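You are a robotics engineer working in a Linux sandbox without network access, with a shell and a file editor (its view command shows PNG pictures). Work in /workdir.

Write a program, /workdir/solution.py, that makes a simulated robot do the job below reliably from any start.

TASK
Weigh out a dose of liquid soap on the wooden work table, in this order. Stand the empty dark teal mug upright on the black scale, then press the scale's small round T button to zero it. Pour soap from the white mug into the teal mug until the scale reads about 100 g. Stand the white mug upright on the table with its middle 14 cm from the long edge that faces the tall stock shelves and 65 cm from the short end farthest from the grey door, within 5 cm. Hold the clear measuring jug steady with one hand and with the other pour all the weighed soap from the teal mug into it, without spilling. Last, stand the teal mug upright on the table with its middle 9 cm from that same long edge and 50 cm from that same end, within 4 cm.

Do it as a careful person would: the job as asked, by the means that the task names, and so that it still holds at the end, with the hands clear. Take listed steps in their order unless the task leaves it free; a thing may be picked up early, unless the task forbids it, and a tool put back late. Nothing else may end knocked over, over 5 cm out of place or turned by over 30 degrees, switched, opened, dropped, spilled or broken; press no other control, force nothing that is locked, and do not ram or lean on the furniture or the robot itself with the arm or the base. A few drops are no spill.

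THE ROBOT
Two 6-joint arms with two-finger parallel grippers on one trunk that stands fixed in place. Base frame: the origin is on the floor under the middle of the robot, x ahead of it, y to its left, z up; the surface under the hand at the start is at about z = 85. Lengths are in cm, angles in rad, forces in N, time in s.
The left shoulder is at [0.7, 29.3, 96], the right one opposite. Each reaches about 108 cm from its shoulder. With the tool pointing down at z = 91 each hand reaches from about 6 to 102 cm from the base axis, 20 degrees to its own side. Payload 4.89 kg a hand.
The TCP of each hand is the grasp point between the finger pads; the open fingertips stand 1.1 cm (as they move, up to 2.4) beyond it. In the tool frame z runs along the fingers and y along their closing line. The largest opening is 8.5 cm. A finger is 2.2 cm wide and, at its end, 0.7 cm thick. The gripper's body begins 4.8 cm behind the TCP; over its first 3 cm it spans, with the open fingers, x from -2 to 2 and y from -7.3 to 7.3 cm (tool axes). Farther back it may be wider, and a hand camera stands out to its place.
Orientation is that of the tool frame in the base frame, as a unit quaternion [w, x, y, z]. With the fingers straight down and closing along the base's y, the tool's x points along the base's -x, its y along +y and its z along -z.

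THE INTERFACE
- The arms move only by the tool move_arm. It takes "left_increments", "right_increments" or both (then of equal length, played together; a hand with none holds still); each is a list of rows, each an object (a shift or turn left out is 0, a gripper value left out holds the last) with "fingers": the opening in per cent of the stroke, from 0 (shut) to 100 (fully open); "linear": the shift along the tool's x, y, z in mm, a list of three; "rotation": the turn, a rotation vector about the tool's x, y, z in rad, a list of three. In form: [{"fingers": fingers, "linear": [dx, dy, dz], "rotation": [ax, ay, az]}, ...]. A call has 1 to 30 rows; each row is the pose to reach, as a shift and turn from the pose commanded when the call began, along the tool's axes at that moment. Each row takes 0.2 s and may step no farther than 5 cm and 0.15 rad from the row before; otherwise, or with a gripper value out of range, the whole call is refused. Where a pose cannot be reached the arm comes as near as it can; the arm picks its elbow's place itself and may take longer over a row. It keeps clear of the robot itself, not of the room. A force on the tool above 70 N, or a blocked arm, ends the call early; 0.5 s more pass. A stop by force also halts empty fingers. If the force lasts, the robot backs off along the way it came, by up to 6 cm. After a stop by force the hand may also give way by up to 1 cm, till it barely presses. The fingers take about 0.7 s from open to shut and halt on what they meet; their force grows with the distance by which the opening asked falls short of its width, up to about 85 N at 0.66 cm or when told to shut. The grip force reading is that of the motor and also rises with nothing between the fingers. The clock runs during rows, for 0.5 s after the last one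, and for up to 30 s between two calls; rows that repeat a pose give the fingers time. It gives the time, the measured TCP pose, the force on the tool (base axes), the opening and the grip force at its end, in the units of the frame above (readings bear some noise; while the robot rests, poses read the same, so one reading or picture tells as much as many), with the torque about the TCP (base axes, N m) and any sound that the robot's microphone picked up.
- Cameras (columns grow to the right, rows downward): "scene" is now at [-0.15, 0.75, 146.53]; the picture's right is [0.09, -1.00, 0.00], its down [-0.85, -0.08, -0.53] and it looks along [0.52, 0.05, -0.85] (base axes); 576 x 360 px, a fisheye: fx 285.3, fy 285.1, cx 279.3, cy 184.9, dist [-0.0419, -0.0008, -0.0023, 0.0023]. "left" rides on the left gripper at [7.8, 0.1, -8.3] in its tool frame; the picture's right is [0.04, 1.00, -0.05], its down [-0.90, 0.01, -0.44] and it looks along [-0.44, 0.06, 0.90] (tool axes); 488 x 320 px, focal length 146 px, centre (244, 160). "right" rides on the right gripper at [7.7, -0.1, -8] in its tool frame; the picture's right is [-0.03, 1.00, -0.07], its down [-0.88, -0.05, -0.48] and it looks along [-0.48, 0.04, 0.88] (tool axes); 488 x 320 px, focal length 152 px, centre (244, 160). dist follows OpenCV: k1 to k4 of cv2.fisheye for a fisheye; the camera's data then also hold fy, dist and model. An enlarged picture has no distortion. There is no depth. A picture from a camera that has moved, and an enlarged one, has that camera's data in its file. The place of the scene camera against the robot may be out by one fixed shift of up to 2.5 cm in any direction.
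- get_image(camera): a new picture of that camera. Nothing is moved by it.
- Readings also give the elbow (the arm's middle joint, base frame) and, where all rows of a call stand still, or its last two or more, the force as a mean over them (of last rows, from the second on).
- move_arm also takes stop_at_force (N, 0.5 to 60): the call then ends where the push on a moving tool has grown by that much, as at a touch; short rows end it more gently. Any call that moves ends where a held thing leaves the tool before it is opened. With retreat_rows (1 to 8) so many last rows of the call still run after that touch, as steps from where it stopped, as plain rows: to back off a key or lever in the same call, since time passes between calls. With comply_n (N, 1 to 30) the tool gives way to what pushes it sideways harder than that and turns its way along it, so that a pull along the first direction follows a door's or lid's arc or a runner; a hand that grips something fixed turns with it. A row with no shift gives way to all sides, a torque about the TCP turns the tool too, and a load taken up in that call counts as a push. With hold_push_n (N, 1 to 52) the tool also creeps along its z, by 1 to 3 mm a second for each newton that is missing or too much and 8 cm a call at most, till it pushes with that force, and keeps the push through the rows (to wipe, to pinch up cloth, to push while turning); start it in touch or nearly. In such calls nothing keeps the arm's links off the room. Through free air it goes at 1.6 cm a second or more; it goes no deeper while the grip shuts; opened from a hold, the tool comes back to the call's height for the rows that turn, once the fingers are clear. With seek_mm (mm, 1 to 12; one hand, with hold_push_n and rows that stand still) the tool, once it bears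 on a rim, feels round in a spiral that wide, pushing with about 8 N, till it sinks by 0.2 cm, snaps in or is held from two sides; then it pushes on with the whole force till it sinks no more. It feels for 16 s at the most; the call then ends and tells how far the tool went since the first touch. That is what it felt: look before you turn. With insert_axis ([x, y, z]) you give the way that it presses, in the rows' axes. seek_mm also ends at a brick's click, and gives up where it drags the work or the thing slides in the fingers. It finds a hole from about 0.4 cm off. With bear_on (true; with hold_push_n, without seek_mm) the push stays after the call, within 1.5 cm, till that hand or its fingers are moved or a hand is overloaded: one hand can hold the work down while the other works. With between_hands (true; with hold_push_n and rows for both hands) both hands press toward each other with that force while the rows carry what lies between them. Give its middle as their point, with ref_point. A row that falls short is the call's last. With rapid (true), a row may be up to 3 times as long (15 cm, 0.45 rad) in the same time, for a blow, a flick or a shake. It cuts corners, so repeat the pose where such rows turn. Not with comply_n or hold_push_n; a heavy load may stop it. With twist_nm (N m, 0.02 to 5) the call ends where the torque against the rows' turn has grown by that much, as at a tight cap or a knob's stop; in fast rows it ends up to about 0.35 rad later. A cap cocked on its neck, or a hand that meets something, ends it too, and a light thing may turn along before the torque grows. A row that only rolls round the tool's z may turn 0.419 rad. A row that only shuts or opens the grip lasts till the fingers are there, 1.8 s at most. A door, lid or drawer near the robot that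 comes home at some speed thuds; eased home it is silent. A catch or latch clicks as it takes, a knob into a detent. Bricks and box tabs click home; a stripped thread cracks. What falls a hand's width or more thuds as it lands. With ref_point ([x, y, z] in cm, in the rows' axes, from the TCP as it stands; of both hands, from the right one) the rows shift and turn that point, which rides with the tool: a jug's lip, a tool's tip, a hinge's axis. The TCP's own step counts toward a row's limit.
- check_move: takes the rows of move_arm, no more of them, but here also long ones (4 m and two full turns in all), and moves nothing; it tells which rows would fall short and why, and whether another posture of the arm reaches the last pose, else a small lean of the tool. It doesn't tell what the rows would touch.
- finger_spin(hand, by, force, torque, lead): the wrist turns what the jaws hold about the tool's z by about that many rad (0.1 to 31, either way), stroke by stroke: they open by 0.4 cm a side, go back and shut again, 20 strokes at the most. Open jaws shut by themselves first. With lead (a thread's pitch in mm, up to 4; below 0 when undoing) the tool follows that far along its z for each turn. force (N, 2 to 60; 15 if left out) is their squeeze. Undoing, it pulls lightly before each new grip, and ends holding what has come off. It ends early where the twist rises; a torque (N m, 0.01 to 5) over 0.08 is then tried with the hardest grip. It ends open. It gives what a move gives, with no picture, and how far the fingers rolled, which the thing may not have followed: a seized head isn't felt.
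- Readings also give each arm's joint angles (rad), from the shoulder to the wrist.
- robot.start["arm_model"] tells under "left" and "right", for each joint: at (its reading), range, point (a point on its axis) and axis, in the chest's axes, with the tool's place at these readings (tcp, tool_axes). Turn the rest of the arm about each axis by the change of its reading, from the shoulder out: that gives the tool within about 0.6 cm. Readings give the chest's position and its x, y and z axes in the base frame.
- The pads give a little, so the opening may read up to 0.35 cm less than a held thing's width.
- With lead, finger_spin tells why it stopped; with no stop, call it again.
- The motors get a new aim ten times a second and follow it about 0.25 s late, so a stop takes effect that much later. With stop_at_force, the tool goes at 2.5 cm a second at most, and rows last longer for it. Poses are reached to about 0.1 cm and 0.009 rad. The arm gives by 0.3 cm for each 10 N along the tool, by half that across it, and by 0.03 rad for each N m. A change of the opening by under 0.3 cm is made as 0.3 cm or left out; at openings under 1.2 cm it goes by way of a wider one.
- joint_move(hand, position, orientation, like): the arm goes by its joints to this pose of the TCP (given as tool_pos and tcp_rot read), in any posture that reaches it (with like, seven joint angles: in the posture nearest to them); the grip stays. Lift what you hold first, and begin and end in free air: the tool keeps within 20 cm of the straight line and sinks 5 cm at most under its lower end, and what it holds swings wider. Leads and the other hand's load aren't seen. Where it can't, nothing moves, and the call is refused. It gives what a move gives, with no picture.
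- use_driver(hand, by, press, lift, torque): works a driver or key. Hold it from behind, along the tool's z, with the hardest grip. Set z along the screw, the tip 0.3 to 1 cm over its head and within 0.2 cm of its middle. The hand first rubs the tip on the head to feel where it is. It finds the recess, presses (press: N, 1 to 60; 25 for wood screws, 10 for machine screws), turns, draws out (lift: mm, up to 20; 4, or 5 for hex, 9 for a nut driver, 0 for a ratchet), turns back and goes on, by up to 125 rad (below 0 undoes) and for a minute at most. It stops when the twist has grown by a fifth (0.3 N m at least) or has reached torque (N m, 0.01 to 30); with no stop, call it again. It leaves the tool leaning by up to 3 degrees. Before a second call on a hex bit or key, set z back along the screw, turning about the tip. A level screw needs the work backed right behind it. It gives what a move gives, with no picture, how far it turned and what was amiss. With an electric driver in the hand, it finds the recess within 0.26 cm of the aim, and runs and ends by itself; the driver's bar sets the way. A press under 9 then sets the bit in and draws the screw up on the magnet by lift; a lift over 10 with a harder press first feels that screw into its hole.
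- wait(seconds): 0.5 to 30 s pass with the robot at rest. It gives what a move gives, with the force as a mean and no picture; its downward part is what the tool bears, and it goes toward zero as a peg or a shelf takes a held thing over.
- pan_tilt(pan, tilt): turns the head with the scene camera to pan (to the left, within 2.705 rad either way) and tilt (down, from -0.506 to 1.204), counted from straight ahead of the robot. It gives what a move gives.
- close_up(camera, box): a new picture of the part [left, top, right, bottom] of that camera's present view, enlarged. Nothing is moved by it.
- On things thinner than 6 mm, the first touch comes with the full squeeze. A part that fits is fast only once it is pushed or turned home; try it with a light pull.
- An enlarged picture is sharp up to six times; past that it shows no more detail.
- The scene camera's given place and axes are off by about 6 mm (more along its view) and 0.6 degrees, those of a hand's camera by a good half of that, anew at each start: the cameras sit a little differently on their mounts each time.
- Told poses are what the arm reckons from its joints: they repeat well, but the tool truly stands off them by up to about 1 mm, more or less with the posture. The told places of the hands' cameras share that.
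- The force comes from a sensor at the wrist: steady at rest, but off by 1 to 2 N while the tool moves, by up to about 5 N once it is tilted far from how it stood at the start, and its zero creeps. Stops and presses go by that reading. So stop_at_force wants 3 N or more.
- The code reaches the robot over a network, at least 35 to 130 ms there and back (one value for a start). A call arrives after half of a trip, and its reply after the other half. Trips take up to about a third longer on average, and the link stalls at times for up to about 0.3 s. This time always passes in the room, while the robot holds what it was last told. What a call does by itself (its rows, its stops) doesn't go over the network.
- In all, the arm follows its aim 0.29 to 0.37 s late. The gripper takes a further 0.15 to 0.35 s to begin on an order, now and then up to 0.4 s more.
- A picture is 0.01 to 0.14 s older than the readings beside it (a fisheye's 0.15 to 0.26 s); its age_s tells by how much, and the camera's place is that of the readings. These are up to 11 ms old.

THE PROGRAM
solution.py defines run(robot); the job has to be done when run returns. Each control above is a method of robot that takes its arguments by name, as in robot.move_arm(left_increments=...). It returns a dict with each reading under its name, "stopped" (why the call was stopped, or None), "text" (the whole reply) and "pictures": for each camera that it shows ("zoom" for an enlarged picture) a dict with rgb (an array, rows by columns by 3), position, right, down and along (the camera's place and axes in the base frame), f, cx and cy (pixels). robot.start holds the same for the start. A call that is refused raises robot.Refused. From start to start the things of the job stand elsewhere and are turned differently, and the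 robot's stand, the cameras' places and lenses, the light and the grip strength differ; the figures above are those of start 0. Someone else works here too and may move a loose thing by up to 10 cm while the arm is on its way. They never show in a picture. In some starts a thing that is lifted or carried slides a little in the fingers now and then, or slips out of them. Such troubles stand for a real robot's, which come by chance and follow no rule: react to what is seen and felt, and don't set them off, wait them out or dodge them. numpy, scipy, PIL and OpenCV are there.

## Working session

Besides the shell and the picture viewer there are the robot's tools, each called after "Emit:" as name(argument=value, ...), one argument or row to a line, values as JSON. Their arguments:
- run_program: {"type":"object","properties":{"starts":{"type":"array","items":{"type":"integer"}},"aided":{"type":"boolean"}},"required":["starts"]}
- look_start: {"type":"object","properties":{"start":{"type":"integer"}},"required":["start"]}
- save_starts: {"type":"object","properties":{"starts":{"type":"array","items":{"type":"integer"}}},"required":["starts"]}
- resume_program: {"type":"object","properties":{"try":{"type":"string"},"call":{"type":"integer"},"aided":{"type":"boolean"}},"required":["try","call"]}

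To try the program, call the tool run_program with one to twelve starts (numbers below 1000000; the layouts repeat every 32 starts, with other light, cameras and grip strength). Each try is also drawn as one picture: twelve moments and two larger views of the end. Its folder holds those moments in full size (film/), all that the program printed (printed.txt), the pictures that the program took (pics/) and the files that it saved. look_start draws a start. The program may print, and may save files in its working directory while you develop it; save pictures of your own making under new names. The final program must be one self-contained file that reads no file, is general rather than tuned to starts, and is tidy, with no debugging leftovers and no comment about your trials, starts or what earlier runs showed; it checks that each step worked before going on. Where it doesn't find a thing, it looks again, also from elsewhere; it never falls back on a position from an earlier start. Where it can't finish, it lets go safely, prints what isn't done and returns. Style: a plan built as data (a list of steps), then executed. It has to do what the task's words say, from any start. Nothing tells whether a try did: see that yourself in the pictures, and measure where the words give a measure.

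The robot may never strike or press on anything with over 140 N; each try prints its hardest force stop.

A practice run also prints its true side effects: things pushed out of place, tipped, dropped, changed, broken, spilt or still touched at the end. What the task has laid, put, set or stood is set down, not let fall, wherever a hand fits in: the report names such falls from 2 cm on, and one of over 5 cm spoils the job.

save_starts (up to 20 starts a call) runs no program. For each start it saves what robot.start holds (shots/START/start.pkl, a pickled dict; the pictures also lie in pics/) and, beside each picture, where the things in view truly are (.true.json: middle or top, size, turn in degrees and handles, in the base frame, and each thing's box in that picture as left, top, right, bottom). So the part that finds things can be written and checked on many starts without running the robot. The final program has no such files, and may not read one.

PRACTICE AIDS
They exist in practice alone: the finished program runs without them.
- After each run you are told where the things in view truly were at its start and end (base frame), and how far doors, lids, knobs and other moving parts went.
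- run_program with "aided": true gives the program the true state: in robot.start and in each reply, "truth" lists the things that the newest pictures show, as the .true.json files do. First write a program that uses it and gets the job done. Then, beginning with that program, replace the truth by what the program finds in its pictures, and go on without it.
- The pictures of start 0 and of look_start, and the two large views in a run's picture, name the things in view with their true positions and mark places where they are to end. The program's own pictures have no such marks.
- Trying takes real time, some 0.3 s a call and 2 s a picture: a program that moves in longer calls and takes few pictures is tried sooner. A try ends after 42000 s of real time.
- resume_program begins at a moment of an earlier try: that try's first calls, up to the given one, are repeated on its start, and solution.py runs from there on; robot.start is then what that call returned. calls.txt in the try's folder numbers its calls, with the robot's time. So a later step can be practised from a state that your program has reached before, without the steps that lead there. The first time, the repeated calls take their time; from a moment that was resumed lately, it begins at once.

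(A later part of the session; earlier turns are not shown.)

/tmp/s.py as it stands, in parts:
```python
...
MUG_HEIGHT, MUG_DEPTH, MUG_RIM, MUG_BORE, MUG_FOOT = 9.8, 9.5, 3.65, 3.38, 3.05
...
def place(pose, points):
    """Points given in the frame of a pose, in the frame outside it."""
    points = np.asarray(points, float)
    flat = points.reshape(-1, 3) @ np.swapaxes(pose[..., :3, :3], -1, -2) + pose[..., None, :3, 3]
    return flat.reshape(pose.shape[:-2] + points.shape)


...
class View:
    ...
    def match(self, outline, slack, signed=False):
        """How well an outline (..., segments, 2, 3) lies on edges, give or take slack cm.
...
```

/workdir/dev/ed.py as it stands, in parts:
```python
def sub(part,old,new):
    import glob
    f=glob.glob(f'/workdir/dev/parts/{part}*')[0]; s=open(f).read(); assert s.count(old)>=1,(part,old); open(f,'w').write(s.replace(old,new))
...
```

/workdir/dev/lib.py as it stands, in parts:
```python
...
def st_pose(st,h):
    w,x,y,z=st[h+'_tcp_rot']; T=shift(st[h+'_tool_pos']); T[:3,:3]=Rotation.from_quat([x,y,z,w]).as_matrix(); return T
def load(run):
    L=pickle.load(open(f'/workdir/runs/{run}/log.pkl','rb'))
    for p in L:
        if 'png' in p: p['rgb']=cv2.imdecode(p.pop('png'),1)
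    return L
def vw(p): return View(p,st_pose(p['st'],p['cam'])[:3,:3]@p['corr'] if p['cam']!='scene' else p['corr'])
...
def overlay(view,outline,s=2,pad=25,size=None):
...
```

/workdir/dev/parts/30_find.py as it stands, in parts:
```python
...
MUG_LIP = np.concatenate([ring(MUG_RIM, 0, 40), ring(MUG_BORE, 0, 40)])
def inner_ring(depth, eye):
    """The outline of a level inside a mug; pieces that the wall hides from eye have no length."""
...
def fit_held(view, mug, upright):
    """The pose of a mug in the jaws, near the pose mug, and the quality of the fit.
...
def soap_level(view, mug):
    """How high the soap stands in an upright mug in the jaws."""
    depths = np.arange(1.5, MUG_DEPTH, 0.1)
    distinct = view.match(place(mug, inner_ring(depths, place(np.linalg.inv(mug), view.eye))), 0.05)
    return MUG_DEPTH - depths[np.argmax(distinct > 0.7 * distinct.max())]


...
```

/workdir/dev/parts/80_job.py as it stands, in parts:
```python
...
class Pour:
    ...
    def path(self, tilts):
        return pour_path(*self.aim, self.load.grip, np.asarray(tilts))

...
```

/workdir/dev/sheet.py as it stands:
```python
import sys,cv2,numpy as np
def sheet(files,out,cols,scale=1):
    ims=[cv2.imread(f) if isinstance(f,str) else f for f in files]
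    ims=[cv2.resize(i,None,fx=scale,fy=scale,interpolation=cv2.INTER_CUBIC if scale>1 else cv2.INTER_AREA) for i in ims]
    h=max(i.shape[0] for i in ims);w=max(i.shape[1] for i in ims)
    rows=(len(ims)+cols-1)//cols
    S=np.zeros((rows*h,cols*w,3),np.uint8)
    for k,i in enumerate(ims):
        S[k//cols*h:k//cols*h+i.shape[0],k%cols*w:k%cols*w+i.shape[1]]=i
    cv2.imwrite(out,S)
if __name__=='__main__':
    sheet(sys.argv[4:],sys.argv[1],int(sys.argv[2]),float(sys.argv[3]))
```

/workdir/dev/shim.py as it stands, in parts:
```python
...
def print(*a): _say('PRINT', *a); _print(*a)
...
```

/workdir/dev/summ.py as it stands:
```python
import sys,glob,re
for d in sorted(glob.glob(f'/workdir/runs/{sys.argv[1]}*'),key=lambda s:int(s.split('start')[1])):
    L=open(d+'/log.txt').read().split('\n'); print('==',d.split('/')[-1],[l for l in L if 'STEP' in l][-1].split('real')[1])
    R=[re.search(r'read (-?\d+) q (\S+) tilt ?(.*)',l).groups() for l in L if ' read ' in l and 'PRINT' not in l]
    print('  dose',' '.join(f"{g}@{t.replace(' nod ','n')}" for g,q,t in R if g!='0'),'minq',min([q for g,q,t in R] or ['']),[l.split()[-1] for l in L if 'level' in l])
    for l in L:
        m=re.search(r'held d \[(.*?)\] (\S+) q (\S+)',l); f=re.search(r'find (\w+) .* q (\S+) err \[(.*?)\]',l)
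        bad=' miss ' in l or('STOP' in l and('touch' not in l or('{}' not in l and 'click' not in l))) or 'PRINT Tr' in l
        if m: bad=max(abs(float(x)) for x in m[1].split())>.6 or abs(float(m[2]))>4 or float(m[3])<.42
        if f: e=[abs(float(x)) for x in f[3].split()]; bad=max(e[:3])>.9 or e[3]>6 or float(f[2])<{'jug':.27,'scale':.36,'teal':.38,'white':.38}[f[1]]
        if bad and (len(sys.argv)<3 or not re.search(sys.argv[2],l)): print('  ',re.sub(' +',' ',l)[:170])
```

```bash
cd /workdir; cat dev/shim.py dev/lib.py dev/logsheet.py dev/build.sh dev/extra_dry.py; cat dev/parts/00_head.py dev/parts/90_plan.py dev/parts/60_bench.py
```

```text
# ==== DEV SHIM
import time as _tm, pickle as _pk, traceback as _tb
np.set_printoptions(precision=2, suppress=True, linewidth=200)
_LOG, _PICS, _ST = [], [], {'t': 0, 'n': 0, 'truth': [], 'job': None, 'by': {}}
_T0 = _tm.time()
def _say(*a): _LOG.append(f"{_ST['n']:3d} {_ST['t']:6.1f} p{len(_PICS)-1:<3d} " + ' '.join(str(np.round(x, 2)) if isinstance(x, (float, np.floating, np.ndarray)) else str(x) for x in a))
def _err(name, pose):
    T = _ST['truth']; p = pose if pose.shape == (3,) else origin(pose)
    try:
        if name == 'scale':
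            t = _ST['by']['table scale pan']; return np.append(place(pose, PAN) - t['top'], wrap(yaw_of(pose) - t['yaw'] * DEG) / DEG)
        if name == 'jug':
            t = _ST['by']['measuring jug']; return np.append(p - t['centre'] + 1.35 * heading(t['yaw'] * DEG) - 7.25 * UP, wrap(yaw_of(pose) - t['yaw'] * DEG) / DEG)
        c = p - 4.9 * UP if pose.shape == (3,) else place(pose, -4.9 * UP)
        t = min([x for x in T if x['name'] == 'tooth mug'], key=lambda x: length(x['centre'] - c)); return np.append(c - t['centre'], t['tilt'])
    except Exception: return ''
def _wrap(owner, name, after):
    old = getattr(owner, name) if owner else globals()[name]
    def new(*a, **k):
        r = old(*a, **k); after(r, *a, **k); return r
    setattr(owner, name, new) if owner else globals().__setitem__(name, new)
def _call(r, body, control, **k):
    _ST['n'] += 1; _ST['t'] = body.readings['time_s']; _ST['truth'] = r.get('truth', []); _ST['by'].update({t['name']: t for t in _ST['truth']})
    if control in ('get_image', 'close_up'):
        j = _ST['job']; p = dict(list(r['pictures'].values())[0]); p['png'] = cv2.imencode('.png', p.pop('rgb'), [cv2.IMWRITE_PNG_COMPRESSION, 1])[1]
        p.update(cam=k['camera'], tag=' '.join(f.name for f in _tb.extract_stack()[-8:-2] if f.name not in ('new', 'look', 'look_at', 'run', 'carry_out', '<listcomp>'))[-32:], st={a: v for a, v in body.readings.items() if a not in ('pictures', 'arm_model')},
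                 corr=body.corrections[k['camera']].copy(), poses=dict(j.bench.poses), table=j.bench.table, by=dict(j.bench.bystanders), grip=j.load.grip if j.load else None); _PICS.append(p)
    extra = {a: v for a, v in r.items() if ('sound' in a or 'hear' in a or 'micro' in a) and v}
    if r.get('stopped') or extra: _say('STOP', (r.get('stopped') or '').replace('the force on the tool changed by as much as was asked', 'touch').split('; the commanded')[0], extra, [np.round(r[h + '_force']).tolist() for h in HANDS if h + '_increments' in k])
_wrap(Body, 'call', _call)
_wrap(Bench, 'find', lambda r, b, name, views, near: _say('  find', name, len(views), origin(r[0]), 'q', r[1], 'err', _err(name, r[0])))
_wrap(None, 'refine_scale', lambda r, *a: _say('  refine scale q', r[1], 'err', _err('scale', r[0])))
_wrap(None, 'fit_held', lambda r, v, m, u: _say('  held d', origin(np.linalg.inv(m) @ r[0]), rotvec(np.linalg.inv(m) @ r[0])[1] / DEG, 'q', r[1], 'err', _err('mug', r[0])))
_wrap(None, 'read_display', lambda r, *a: _say('  read', r[0], 'q', r[1], 'tilt', _ST.get('tilt', '')))
_wrap(Pour, 'tip', lambda r, p, t, rate: _ST.update(tilt=f'{t / DEG:.1f}'))
_wrap(Pour, 'nod', lambda r, p, t, n: _ST.update(tilt=f'{t / DEG:.1f} nod {n}'))
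_wrap(Body, 'play', lambda r, b, h, rows, **k: b.is_at(h, rows[-1], .45, .03) or b.readings['stopped'] or _say('  miss', origin(np.linalg.inv(rows[-1]) @ b.tool(h)), rotvec(np.linalg.inv(rows[-1]) @ b.tool(h)) / DEG, b.readings['text'][:200] if not r else ''))
_wrap(None, 'soap_level', lambda r, *a: _say('  level', r))
_wrap(None, 'camera_correction', lambda r, *a: _say('  camera', r[0], 'q', r[1]))
_wrap(None, 'head_correction', lambda r, *a: _say('  head', r[0], 'q', r[1]))
_wrap(None, 'find_table', lambda r, *a: _say('  table', origin(r[0]), yaw_of(r[0]) / DEG, 'q', r[1], 'goals', place(r[0], [65, -14, 0]), place(r[0], [50, -9, 0])))
_wrap(None, 'find_bystanders', lambda r, *a: _say('  others', *[f'{n} {b[0, :2].round(1)} {q:.2f}' for n, (b, q) in r.items()]))
_wrap(Body, 'can_play', lambda r, b, *a: _say('  check', r, b.readings['text'][:200]))
_wrap(Body, 'set_fingers', lambda r, b, h, o: _say('  fingers', h, o, b.opening(h), b.readings[h + '_finger_force']))
def _begin(c, job, ch, act):
    z = c.start[:3, 2]; d = c.detail
    _say('BEGIN', act, c.hand, origin(c.start), f"y{math.atan2(z[1], z[0]) / DEG:.0f} p{-math.asin(z[2]) / DEG:.0f}", (d[0] if isinstance(d, tuple) else d) / DEG if act == 'pour' else '', 'cost', c.cost, 'best', min(x.cost for x in ch))
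_wrap(Job, 'begin', _begin)
_wrap(Job, '__init__', lambda r, j, robot: _ST.update(job=j))
_wrap(None, 'carry_out', lambda r, j, s: _say('STEP', s.words, r, 'real', round(_tm.time() - _T0), 'cpu', round(_tm.process_time())))
_print, _run = print, run
def print(*a): _say('PRINT', *a); _print(*a)
def run(robot):
    try: _run(robot)
    finally:
        open('log.txt', 'w').write('\n'.join(_LOG) + '\n'); _pk.dump(_PICS, open('log.pkl', 'wb'))
import glob,pickle,sys,os,time
sys.path.insert(0,'/workdir/dev')
from sheet import sheet
for _f in sorted(glob.glob('/workdir/dev/parts/*.py')): exec(compile(open(_f).read(),_f,'exec'))
np.set_printoptions(precision=2,suppress=True,linewidth=200)
def st_pose(st,h):
    w,x,y,z=st[h+'_tcp_rot']; T=shift(st[h+'_tool_pos']); T[:3,:3]=Rotation.from_quat([x,y,z,w]).as_matrix(); return T
def load(run):
    L=pickle.load(open(f'/workdir/runs/{run}/log.pkl','rb'))
    for p in L:
        if 'png' in p: p['rgb']=cv2.imdecode(p.pop('png'),1)
    return L
def vw(p): return View(p,st_pose(p['st'],p['cam'])[:3,:3]@p['corr'] if p['cam']!='scene' else p['corr'])
def pick(L,cam,tag): return [p for p in L if p['cam']==cam and p['tag']==tag][0]
def truth(L,name): return [t for t in L[-1]['st']['truth'] if t['name']==name]
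def overlay(view,outline,s=2,pad=25,size=None):
    im=cv2.resize(view.image[...,::-1].astype(np.uint8),None,fx=s,fy=s,interpolation=cv2.INTER_CUBIC)
    uv=(view.project(outline.reshape(-1,2,3).mean(1))+0.5)*s
    for u,v in np.clip(uv,-99,9999): cv2.circle(im,(int(u),int(v)),1,(0,255,0),-1)
    l,t=np.clip(uv.min(0)-pad*s,0,view.size*s-20).astype(int); r,b=np.clip(uv.max(0)+pad*s,20,9999).astype(int)
    im=im[t:b,l:r]
    if size: k=size/max(im.shape[:2]); im=cv2.resize(im,None,fx=k,fy=k,interpolation=cv2.INTER_AREA)
    return np.ascontiguousarray(im)
import sys,pickle,cv2,numpy as np
sys.path.insert(0,'dev')
from sheet import sheet
L=pickle.load(open(sys.argv[1]+'/log.pkl','rb'))
idx=eval(sys.argv[4]) if len(sys.argv)>4 else range(len(L))
ims=[]
for i in idx:
    if 'png' in L[i]: L[i]['rgb']=cv2.imdecode(L[i]['png'],1)
    im=np.ascontiguousarray(L[i]['rgb'][...,::-1])
    if im.shape[0]>330: im=cv2.resize(im,None,fx=min(320/im.shape[0],488/im.shape[1]),fy=min(320/im.shape[0],488/im.shape[1]),interpolation=cv2.INTER_AREA)
    cv2.putText(im,f"{i} {L[i]['tag']}",(3,14),0,0.5,(0,255,255),1); ims.append(im)
sheet(ims,'pics/a.png',int(sys.argv[2]),float(sys.argv[3]))
cd /workdir; if [ "$1" = final ]; then cat dev/parts/*.py > solution.py; else cat dev/parts/*.py dev/shim.py > solution.py; fi; python -c "import solution"; rm -rf __pycache__


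def _dry(self, pour, grams):
    pour.tip(WET_TILT, 3 * DEG); self.bench.weight(); self.require_firm_grip(False)
Job.dose = _dry
DOSE_WITHIN = 200
"""Weigh out 100 g of liquid soap and pour it into the measuring jug.

Lengths are in cm, in the base frame. Angles are in rad unless written with DEG.
A pose is a 4x4 matrix; most helpers also take whole arrays of angles or poses.
The job is the list PLAN at the end of the file.
"""
import contextlib
import itertools
import math
import re
from dataclasses import dataclass

import cv2
import numpy as np
from scipy import optimize
from scipy.spatial.distance import cdist
from scipy.spatial.transform import Rotation

DEG = math.pi / 180
UP = np.array([0.0, 0.0, 1.0])
HANDS = ("left", "right")
OTHER = {"left": "right", "right": "left"}

# Shapes of the things. A mug's or the jug's place is the middle of its rim.
MUG_HEIGHT, MUG_DEPTH, MUG_RIM, MUG_BORE, MUG_FOOT = 9.8, 9.5, 3.65, 3.38, 3.05
JUG_HEIGHT, JUG_RIM, JUG_FOOT, JUG_SPOUT = 14.5, 5.9, 4.9, 7.2
# The scale's frame lies in the middle of its top, with x along the line of digits.
SCALE_SIZE, SCALE_HEIGHT = (16.8, 21.9), 1.8
PAN = np.array([0.0, 1.8, 0.0])
BUTTON = np.array([5.5, -8.6, 0.25])
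DISPLAY, DISPLAY_SIZE = np.array([0.0, -8.55, 0.1]), (6.0, 2.4)
TABLE_TOP, TABLE_WIDTH = 85.0, 70.0


class Trouble(Exception):
    """A step cannot be finished."""


class NoWay(Trouble):
    """An arm has no clear way to where it is needed."""


# ---------------------------------------------------------------- the plan

@dataclass
class Spot:
    """A place on the table by its distances from the shelves' edge and the near end; without them, the scale's pan."""
    within: float
    from_edge: float = None
    from_end: float = None


@dataclass
class Step:
    words: str
    action: object
    arguments: tuple = ()


ON_SCALE = Spot(within=4)
LAST_SPOT = {"white": Spot(within=5, from_edge=14, from_end=65), "teal": Spot(within=4, from_edge=9, from_end=50)}
DOSE, DOSE_SHORT, DOSE_WITHIN = 100, 2, 15
SURGE, NOD_DEPTH = 38, 8 * DEG
PRESS_FORCES = (10, 18, 32)
ATTEMPTS = 4

PLAN = [
    Step("find the table and the things on it", Job.survey),
    Step("stand the teal mug on the scale", Job.stand, ("teal", ON_SCALE)),
    Step("zero the scale", Job.zero_scale),
    Step("pour 100 g of soap into the teal mug", Job.weigh_out, (DOSE,)),
    Step("stand the white mug at its place", Job.stand, ("white", LAST_SPOT["white"])),
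    Step("hold the jug and pour the soap into it", Job.empty_into_jug),
    Step("stand the teal mug at its place", Job.stand, ("teal", LAST_SPOT["teal"])),
    Step("make sure that the jug stands where it stood", Job.restore_jug),
    Step("make sure that the white mug is still at its place", Job.stand, ("white", LAST_SPOT["white"])),
    Step("make sure that the teal mug is still at its place", Job.stand, ("teal", LAST_SPOT["teal"])),
    Step("bring the hands clear", Job.make_safe),
]


def carry_out(job, step):
    """Try a step a few times, letting go safely after each failure; tells whether it was done."""
    for _ in range(ATTEMPTS):
        try:
            job.attempt(step)
            return True
        except Trouble as trouble:
            print(f"Trouble while trying to {step.words}: {trouble}.")
        for _ in range(2):
            try:
                job.make_safe()
                break
            except Trouble as trouble:
                print(f"Trouble while letting go: {trouble}.")
        else:
            break
    return False


def run(robot):
    job = Job(robot)
    for number, step in enumerate(PLAN):
        if not carry_out(job, step):
            print("Not done: " + "; ".join(left.words for left in PLAN[number:]) + ".")
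            return
    print("The job is done.")
# ---------------------------------------------------------------- keeping track of the things

MUGS = ("teal", "white")
LABEL = {"scale": "scale", "jug": "measuring jug", "teal": "teal mug", "white": "white mug"}
BULK = {"scale": [(x, y, 4.2, -SCALE_HEIGHT, 0) for x in (-4.4, 4.4) for y in (-7, 0, 7)],
        "jug": [(0, 0, 6.1, -JUG_HEIGHT, 0), (-5.6, 0, 1.8, -3, 0), (8.2, 0, 1.9, -12, 0)],
        **{name: [(0, 0, 3.7, -MUG_HEIGHT, 0)] for name in MUGS}}
BACK_BOARD = [(x, -TABLE_WIDTH - 18, 20, 0, 20) for x in range(40, 90, 15)]
LEAST_QUALITY = {"scale": 0.3, "jug": 0.24, "teal": 0.33, "white": 0.33}
# The hands rest beside the work, looking at it. For more views they go to the lookouts.
REST = {"left": tool_pose([50, 38, 124], -60 * DEG, 50 * DEG), "right": tool_pose([42, -40, 128], 50 * DEG, 50 * DEG)}
LOOKOUTS = [{"left": tool_pose([80, 28, 122], -65 * DEG, 40 * DEG),
             "right": tool_pose([72, -36, 131], 50 * DEG, 50 * DEG)},
            {"left": tool_pose([66, 12, 124], -55 * DEG, 45 * DEG),
             "right": tool_pose([55, -12, 128], 55 * DEG, 50 * DEG)}]


class Bench:
    """Where the table and the things on it were last seen."""

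    def __init__(self, body):
        self.body = body
        self.table = shift(TABLE_TOP * UP)
        self.poses = {}
        self.jug_home = None
        self.bystanders = {}
        self.lookouts = itertools.cycle(LOOKOUTS)

    def where(self, name):
        return origin(self.poses[name])

    def obstacles(self, ignore=()):
        things = [posts(pose, BULK[name]) for name, pose in self.poses.items() if name not in ignore]
        return np.concatenate([[TRUNK], posts(self.table, BACK_BOARD), *self.bystanders.values(), *things])

    def overview(self):
        return self.body.look_at("scene", place(self.table, [30, -28, 5]), 44)

    def spots(self, name, height, near):
        spots = table_spots(self.table, 0.7, height)
        return spots[apart(spots, self.where(name)) < 13] if near else spots

    def find(self, name, views, near):
        if name == "scale":
            return fit_scale(views, self.poses[name], 11) if near else find_scale(views, self.table)
        if name == "jug":
            fits = [fit_jug(views if near else [self.body.look_at("scene", rim - 6 * UP, 16)], rim)
                    for rim in spot_jug(views, self.spots(name, JUG_HEIGHT, near))]
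            return finest(fits)
        spots = self.spots(name, MUG_HEIGHT, near)
        on_scale = np.abs(place(np.linalg.inv(self.poses["scale"]), spots)[:, :2]) < np.array(SCALE_SIZE) / 2
        rim, quality = find_mug(views, name, self.table, spots + on_scale.all(-1)[:, None] * SCALE_HEIGHT * UP)
        return shift(rim), quality

    def locate(self, name, views, near=True, closely=False):
        """Look for a thing, near its last place or anywhere; tells whether it was seen.

        A place that views from afar only confirm is kept, since it may come from a closer look.
        """
        pose, quality = self.find(name, views, near)
        marks = [(0, 0, 0), (9, 0, 0)]
        confirmed = name in self.poses and apart(place(pose, marks), place(self.poses[name], marks)).max() < 1
        if quality < LEAST_QUALITY[name] * (0.75 if confirmed else 1):
            return False
        if closely or not confirmed:
            self.poses[name] = pose
        return True

    def note_bystanders(self, overview, views):
        self.bystanders.pop("stray", None)
        for name, (bulk, quality) in find_bystanders(overview, views, self.table).items():
            if quality > (0.45 if name == "softener" else 0.2) or name not in self.bystanders:
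                self.bystanders[name] = bulk

    def survey(self, views):
        """Find everything from the hand cameras' views, and set the scene camera right by them."""
        table, quality = find_table(views)
        if quality < 0.35:
            raise Trouble("the table's edges are not to be seen")
        self.table, self.poses = table, {}
        for name in ("scale",) + MUGS:
            if not self.locate(name, views, False):
                raise Trouble(f"the {LABEL[name]} is not to be seen")
        close = [self.body.look_at(hand, self.where("scale"), 22) for hand in HANDS]
        self.poses["scale"], _ = fit_scale(close, self.poses["scale"], 2)
        rims = [self.where(name) for name in MUGS]
        correction, _ = head_correction(self.overview(), table, self.poses["scale"], rims)
        self.body.corrections["scene"] += correction
        overview = self.overview()
        self.note_bystanders(overview, views)
        if not (self.locate("jug", [overview], False) or self.locate("jug", views, False)):
            raise Trouble(f"the {LABEL['jug']} is not to be seen")
        self.jug_home = self.poses["jug"]

    def jug_is_home(self):
        """Whether the jug stands as at first. Its handle is faint, so a turn counts only along with a shift."""
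        change = np.linalg.inv(self.jug_home) @ self.poses["jug"]
        return length(origin(change)) < (3 if abs(yaw_of(change)) < 16 * DEG else 1)

    def views_of(self, name, hands):
        """Views of a thing's last place from the scene camera and these hands' cameras."""
        spot, views = self.where(name), [self.body.look(hand) for hand in hands]
        return [self.body.look_at("scene", spot, 22)] + [view for view in views if view.shows(spot)]

    def glance(self, name, hands=()):
        """Look for a thing near its last place; tells whether it was seen."""
        views = self.views_of(name, hands)
        return any(self.locate(name, some) for some in [views] + [[view] for view in views if len(views) > 1])

    def still_there(self, name, hands, own_balls):
        """Whether the best fit for a thing, faint as it may be behind the arms, is at its last place.

        If it is not, the arms keep clear of both places till the next look round.
        """
        pose, _ = self.find(name, [view.without(own_balls) for view in self.views_of(name, hands)], True)
        there = apart(origin(pose), self.where(name)) < 1.2
        if not there:
            self.bystanders["stray"] = posts(pose, BULK[name])
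        return there

    def inspect_mug(self, name, hand):
        """Measure a mug's place with the camera of a hand that is close to it."""
        if not (self.locate(name, [self.body.look(hand)], closely=True) or self.glance(name, [OTHER[hand]])):
            raise Trouble(f"the {LABEL[name]} does not stand where it should")

    def weight(self):
        """What the scale's display reads."""
        scale = self.poses["scale"]
        for camera in ("scene",) + HANDS:
            grams, likeness = read_display(self.body.look_at(camera, place(scale, DISPLAY), 14), scale)
            if likeness > 0.8:
                return grams
        raise Trouble("the scale's display cannot be read")
```

```bash
cd /workdir; cat > dev/t_level2.py <<'EOF'
exec(open('/workdir/dev/lib.py').read())
import re
ims=[]
for run in sys.argv[1:]:
    for d in sorted(glob.glob(f'runs/{run}*')):
        name=d.split('/')[1]
        if not os.path.exists(d+'/log.txt'): continue
        idx=[int(re.search(r' p(\d+)',l).group(1)) for l in open(d+'/log.txt') if ' level ' in l]
        L=load(name)
        for i in idx:
            p=L[i]; v=vw(p); mug=st_pose(p['st'],p['cam'])@np.linalg.inv(p['grip'])
            mug,q=fit_held(v,mug,True)
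            depths=np.arange(1.5,MUG_DEPTH,0.1)
            distinct=v.match(place(mug,inner_ring(depths,place(np.linalg.inv(mug),v.eye))),0.05)
            print(name,i,round(soap_level(v,mug),1),(distinct[::4]*100).astype(int))
            ims.append(overlay(v,place(mug,MUG_LIP[::4]),3,10,300))
sheet(ims,'pics/a.png',5,1)
EOF
python dev/t_level2.py 022
```

```text
022_start104 80 0.5 [ 3 -1 -1  3  1 -2  0  1  5  9  8  5  6 10 12 12 12 16 27 42]
022_start160 80 0.5 [ 2  6  7  6  3  1  0  0  0  2  3  3  4  8 12 15 16 19 29 46]
022_start161 80 0.6 [ 0  1  5  4  3  1  0  0  0  5  9 12 13 13 15 15 15 18 28 41]
022_start162 80 0.4 [ 2  2  3  4  6  7  4  2  1  3  6  6  6  6  6  5  6  6  6 13]
022_start163 92 4.3 [ 4  2  2  3  1  4  4  5  9 10 14 14  8  7 12  8  6  8 11 16]
022_start163 112 0.5 [ 2  0  4  6  7  6  5  2  7 11 15 16 16 13 11  9  8 10 15 24]
022_start164 80 0.6 [ 0  2  4  5  5  4  4  6  9 10 10 10 12 15 16 16 17 22 30 42]
022_start165 80 0.6 [ 1  1  3  2  0  0  0  1  4  6  7 10 12 14 14 14 15 23 39 56]
022_start166 81 0.5 [ 3  2  2  6  4  0  0  0  0  3  9 14 16 17 18 19 21 24 33 48]
022_start167 80 0.4 [ 0  1  0  0  0  4  5  4  7 11  9  7  6  8 11 12 11 13 26 46]
022_start169 80 0.5 [ 0 -2  4  0  0  0  1  2  6  7 12 14 15 12 15 15 13 12 12 21]
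022_start170 80 0.3 [ 0 -1  0  1  0 -1 -3  0  1  1  2  3  3  5  8  6  7 10 11 16]
022_start171 80 0.7 [ 1  0  0  1  1 -2  0 -1  2  8 10  8  6 -1  2  7 11 17 24 31]
```

View /workdir/pics/a.png

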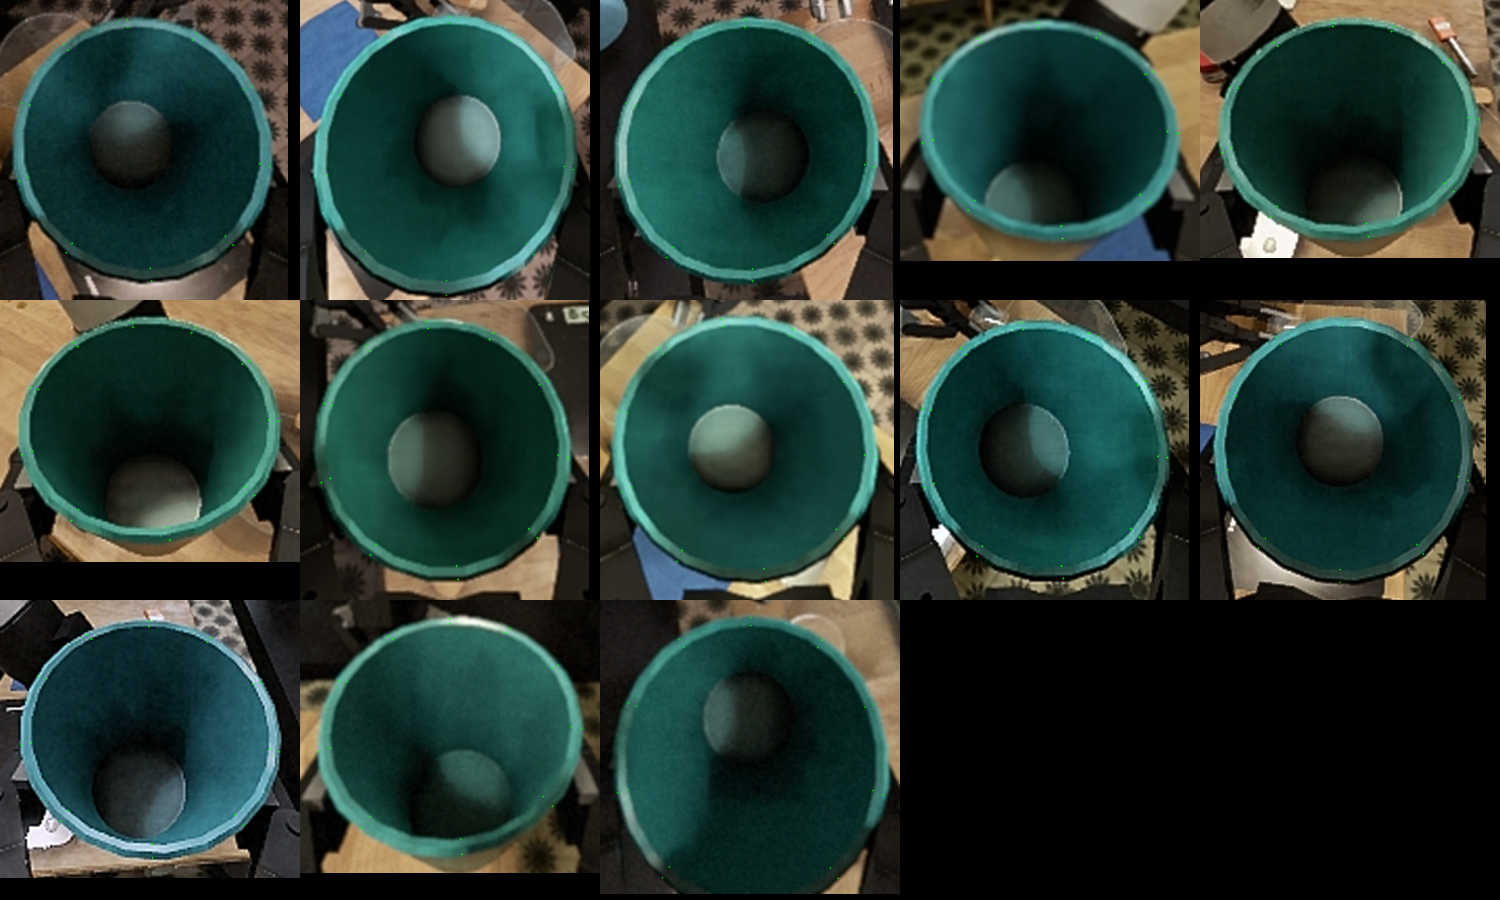

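```bash
cd /workdir; cat > dev/t_level3.py <<'EOF'
exec(open('/workdir/dev/lib.py').read())
import re
ims=[]
for run in sys.argv[1:]:
    for d in sorted(glob.glob(f'runs/{run}*')):
        name=d.split('/')[1]
        if not os.path.exists(d+'/log.txt'): continue
        idx=[int(re.search(r' p(\d+)',l).group(1)) for l in open(d+'/log.txt') if ' level ' in l]
        L=load(name)
        out=[]
        for i in [idx[0]-5,idx[0]] if idx else []:
            p=L[i]; v=vw(p); mug=st_pose(p['st'],p['cam'])@np.linalg.inv(p['grip'])
            mug,q=fit_held(v,mug,True)
            depths=np.arange(1.5,MUG_DEPTH,0.1)
            distinct=v.match(place(mug,inner_ring(depths,place(np.linalg.inv(mug),v.eye))),0.05)
            out+=[f'lvl {soap_level(v,mug):.1f} upper {distinct[depths<7].max():.2f} lower {distinct[depths>=7].max():.2f}']
            ims.append(overlay(v,place(mug,MUG_LIP[::4]),3,10,180))
        print(name,' | '.join(out))
sheet(ims[:48],'pics/a.png',8,1)
EOF
python dev/t_level3.py 019 013
```

```text
019_start65 lvl 4.0 upper 0.54 lower 0.48 | lvl 1.1 upper 0.18 lower 0.35
019_start71 lvl 4.5 upper 0.63 lower 0.52 | lvl 0.5 upper 0.08 lower 0.61
019_start72 lvl 4.1 upper 0.60 lower 0.60 | lvl 0.5 upper 0.09 lower 0.53
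019_start73 lvl 4.2 upper 0.35 lower 0.16 | lvl 0.9 upper 0.15 lower 0.29
019_start74 lvl 3.9 upper 0.41 lower 0.28 | lvl 0.4 upper 0.10 lower 0.38
019_start75 lvl 4.2 upper 0.59 lower 0.46 | lvl 0.5 upper 0.12 lower 0.46
019_start76 lvl 3.9 upper 0.36 lower 0.17 | lvl 0.4 upper 0.11 lower 0.28
019_start77 lvl 4.1 upper 0.36 lower 0.26 | lvl 0.4 upper 0.07 lower 0.31
019_start78 lvl 4.0 upper 0.42 lower 0.21 | lvl 0.3 upper 0.12 lower 0.38
019_start79 lvl 4.2 upper 0.30 lower 0.17 | lvl 0.3 upper 0.06 lower 0.24
019_start96 lvl 4.0 upper 0.59 lower 0.56 | lvl 0.5 upper 0.11 lower 0.62
019_start97 lvl 4.2 upper 0.55 lower 0.41 | lvl 0.7 upper 0.12 lower 0.52
013_start44 lvl 4.1 upper 0.39 lower 0.21 | lvl 0.9 upper 0.06 lower 0.31
013_start45 lvl 4.0 upper 0.39 lower 0.19 | lvl 0.4 upper 0.07 lower 0.29
013_start46 lvl 4.0 upper 0.42 lower 0.18 | lvl 0.3 upper 0.12 lower 0.34
013_start47 lvl 3.9 upper 0.36 lower 0.18 | lvl 0.3 upper 0.05 lower 0.29
013_start64 lvl 4.1 upper 0.68 lower 0.58 | lvl 0.5 upper 0.10 lower 0.58
013_start65 lvl 4.1 upper 0.53 lower 0.44 | lvl 0.7 upper 0.15 lower 0.41
013_start66 lvl 3.9 upper 0.58 lower 0.27 | lvl 0.5 upper 0.16 lower 0.35
013_start67 lvl 3.9 upper 0.48 lower 0.27 | lvl 0.4 upper 0.11 lower 0.29
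013_start68 lvl 4.1 upper 0.62 lower 0.55 | lvl 0.7 upper 0.14 lower 0.60
013_start69 lvl 3.9 upper 0.70 lower 0.54 | lvl 0.5 upper 0.06 lower 0.53
013_start70 lvl 4.0 upper 0.58 lower 0.56 | lvl 0.5 upper 0.06 lower 0.56
013_start71 lvl 4.1 upper 0.64 lower 0.65 | lvl 0.6 upper 0.08 lower 0.65
```

View /workdir/pics/a.png

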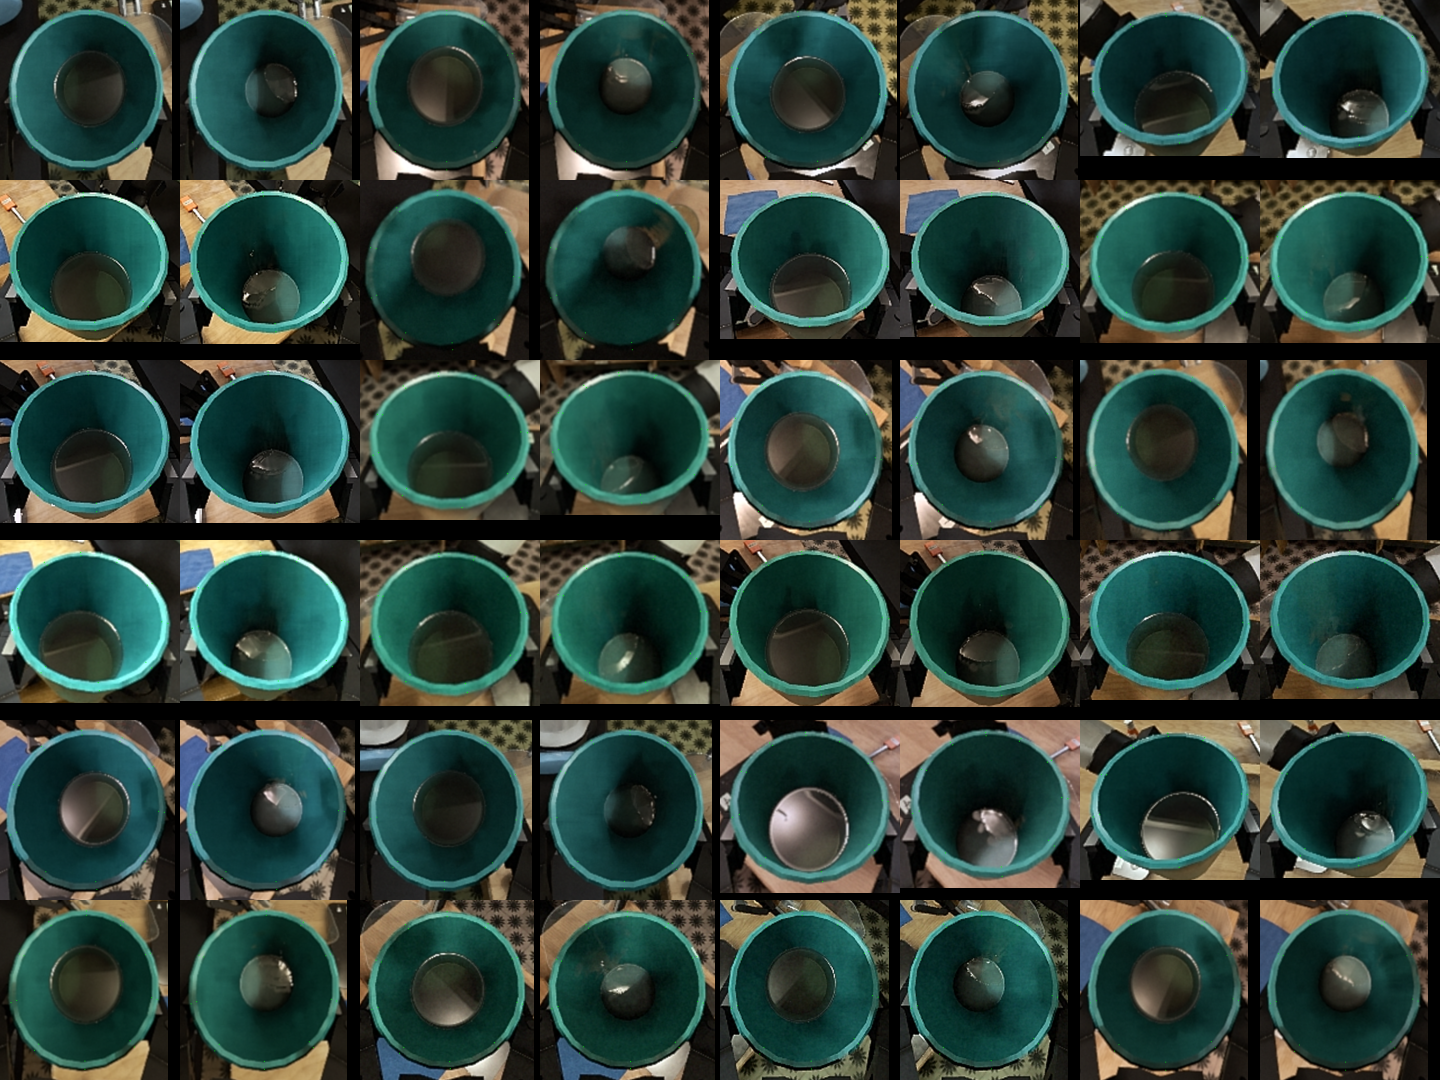

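```bash
cd /workdir; cat dev/ed.py; python - <<'EOF'
import sys; sys.path.insert(0,'dev')
from ed import *
sub('30_find','''    """How high the soap stands in an upright mug in the jaws."""''','''    """How high the soap stands in an upright mug in the jaws: at the topmost distinct edge inside it."""''')
sub('30_find','''    return MUG_DEPTH - depths[np.argmax(distinct > 0.7 * distinct.max())]''','''    return MUG_DEPTH - depths[distinct > max(0.7 * distinct.max(), 0.24)].min(initial=MUG_DEPTH)''')
EOF
python dev/t_level3.py 019_start7[3679] 022_start16[23]; python dev/summ.py 022 ' miss ' | cut -c1-220 | head -60
```

```text
def sub(part,old,new):
    import glob
    f=glob.glob(f'/workdir/dev/parts/{part}*')[0]; s=open(f).read(); assert s.count(old)>=1,(part,old); open(f,'w').write(s.replace(old,new))
def span(part,a,b,new):
    import glob
    f=glob.glob(f'/workdir/dev/parts/{part}*')[0]; s=open(f).read(); i=s.index(a); j=s.index(b,i) if b else len(s); open(f,'w').write(s[:i]+new+s[j:])
019_start73 lvl 4.2 upper 0.35 lower 0.16 | lvl 0.8 upper 0.15 lower 0.29
019_start76 lvl 3.9 upper 0.36 lower 0.17 | lvl 0.3 upper 0.11 lower 0.28
019_start77 lvl 4.1 upper 0.36 lower 0.26 | lvl 0.4 upper 0.07 lower 0.31
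019_start79 lvl 4.1 upper 0.30 lower 0.17 | lvl 0.1 upper 0.06 lower 0.24
022_start162 lvl 0.0 upper 0.07 lower 0.19 | lvl 0.0 upper 0.07 lower 0.19
022_start163 lvl 0.0 upper 0.11 lower 0.18 | lvl 0.0 upper 0.15 lower 0.16
== 022_start104  865 cpu 49
  dose  minq 0.97 ['0.5']
   131 243.6 p72 find jug 2 [ 44.64 6.15 100.49] q 0.25 err [ -0.13 -0.04 0.44 142.91]
   134 249.5 p74 find jug 2 [ 44.62 6.2 100.49] q 0.24 err [-0.16 0.01 0.44 -0.36]
== 022_start160  782 cpu 47
  dose  minq 0.96 ['0.5']
   132 229.9 p74 find jug 2 [44.22 2.5 99.58] q 0.25 err [ 0.18 -0.27 0.13 -0.41]
== 022_start161  714 cpu 48
  dose  minq 0.96 ['0.6']
    34 48.3 p22 held d [ 0.2 0.13 -0.69] 0.0 q 0.75 err [-0.03 0.01 0.13 0. ]
    80 116.6 p49 held d [ 0.12 0.12 -0.65] 0.0 q 0.64 err [ 0.03 -0.02 0.17 0. ]
   117 179.0 p69 held d [ 0.31 -0.02 -0.62] 0.0 q 0.77 err [0.05 0.09 0.2 0. ]
   125 195.3 p72 find jug 2 [41.33 12.22 99.32] q 0.25 err [0.05 0.46 0.77 0.07]
   128 200.8 p74 find jug 2 [41.33 12.19 99.32] q 0.25 err [0.05 0.43 0.77 0.81]
== 022_start162  732 cpu 48
  dose  minq 0.97 ['0.4']
== 022_start163  1212 cpu 66
  dose  minq 0.96 ['4.3', '0.5']
    84 125.1 p50 held d [ 0.04 0.1 -0.8 ] 1.34 q 0.66 err [ 0.03 -0.05 -0.1 2. ]
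    89 132.2 p54 find teal 3 [62.98 0.29 95.5 ] q 0.37 err [ 0.68 -0.21 -0.4 0. ]
   126 204.3 p72 find jug 2 [38.87 0.79 98.4 ] q 0.24 err [-1.08 0.1 -0.35 -0.61]
   126 204.3 p72 PRINT Trouble while trying to hold the jug and pour the soap into it: the measuring jug seems to have been moved.
   127 204.3 p73 held d [-0.39 0.03 1.09] -3.46 q 0.69 err [-0.07 0.19 0.08 8. ]
   132 227.2 p74 held d [-0.01 0.03 -0.11] -4.42 q 0.67 err [-0.1 -0.11 -0.01 4. ]
   182 369.5 p92 PRINT Trouble while trying to hold the jug and pour the soap into it: soap is left in the teal mug.
== 022_start164  799 cpu 57
  dose  minq 0.96 ['0.6']
    91 152.4 p54 find teal 3 [57.8 -2.15 97.23] q 0.23 err [ 0.6 -0.25 0.43 0. ]
   100 170.1 p58 held d [0.58 0.03 0.4 ] 4.4 q 0.67 err [ 0.18 -0.11 0.21 7. ]
   128 229.5 p72 find jug 2 [ 39.1 1.64 100.13] q 0.24 err [-0.33 -0.42 0.48 0.53]
   131 235.1 p74 find jug 2 [ 39.23 1.64 100.13] q 0.23 err [-0.2 -0.42 0.48 11.09]
== 022_start165  736 cpu 47
  dose  minq 0.95 ['0.6']
== 022_start166  753 cpu 54
  dose  minq 0.96 ['0.5']
    86 128.9 p51 held d [ 0.3 0.02 -0.01] 4.59 q 0.67 err [0.02 0.05 0.16 1. ]
    98 145.6 p58 held d [0.64 0.02 0.25] 3.59 q 0.67 err [ 0.11 -0.06 0.16 4. ]
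   131 211.6 p75 find jug 2 [ 42.95 12.79 100. ] q 0.26 err [ 0.2 0.19 0.25 -1.1 ]
== 022_start167  717 cpu 47
  dose  minq 0.96 ['0.4']
   126 194.5 p72 find jug 2 [ 41.68 15.9 100.25] q 0.21 err [ 0.02 -0.44 0.5 0.21]
== 022_start169  731 cpu 48
  dose  minq 0.96 ['0.5']
== 022_start170  780 cpu 48
  dose  minq 0.96 ['0.3']
    34 49.5 p22 held d [ 0.2 0.19 -0.72] 0.0 q 0.71 err [-0.09 -0.11 -0.02 0. ]
   116 192.7 p66 find white 1 [96.52 -2.64 96.31] q 0.33 err [ 0.12 -0.04 0.71 0. ]
   122 211.3 p69 held d [ 0.28 0.03 -0.74] 0.0 q 0.7 err [-0.05 -0.08 -0.04 0. ]
   130 230.9 p72 find jug 2 [ 40.74 -0.93 101.01] q 0.13 err [-0.61 0.01 0.66 13.53]
   133 236.5 p74 find jug 2 [ 42.35 -0.57 101.01] q 0.12 err [ 1. 0.38 0.66 16.76]
== 022_start171  763 cpu 47
  dose  minq 0.96 ['0.7']
   127 196.1 p72 find jug 2 [36.93 11.22 99.12] q 0.23 err [-0.15 0.24 0.27 0.44]
   130 201.4 p74 find jug 2 [36.95 11.12 99.12] q 0.2 err [-0.13 0.14 0.27 -0.39]
   146 268.3 p79 held d [0. 0.02 0.26] -0.0 q 0.37 err [ 0.17 0.14 -0.11 113. ]
```

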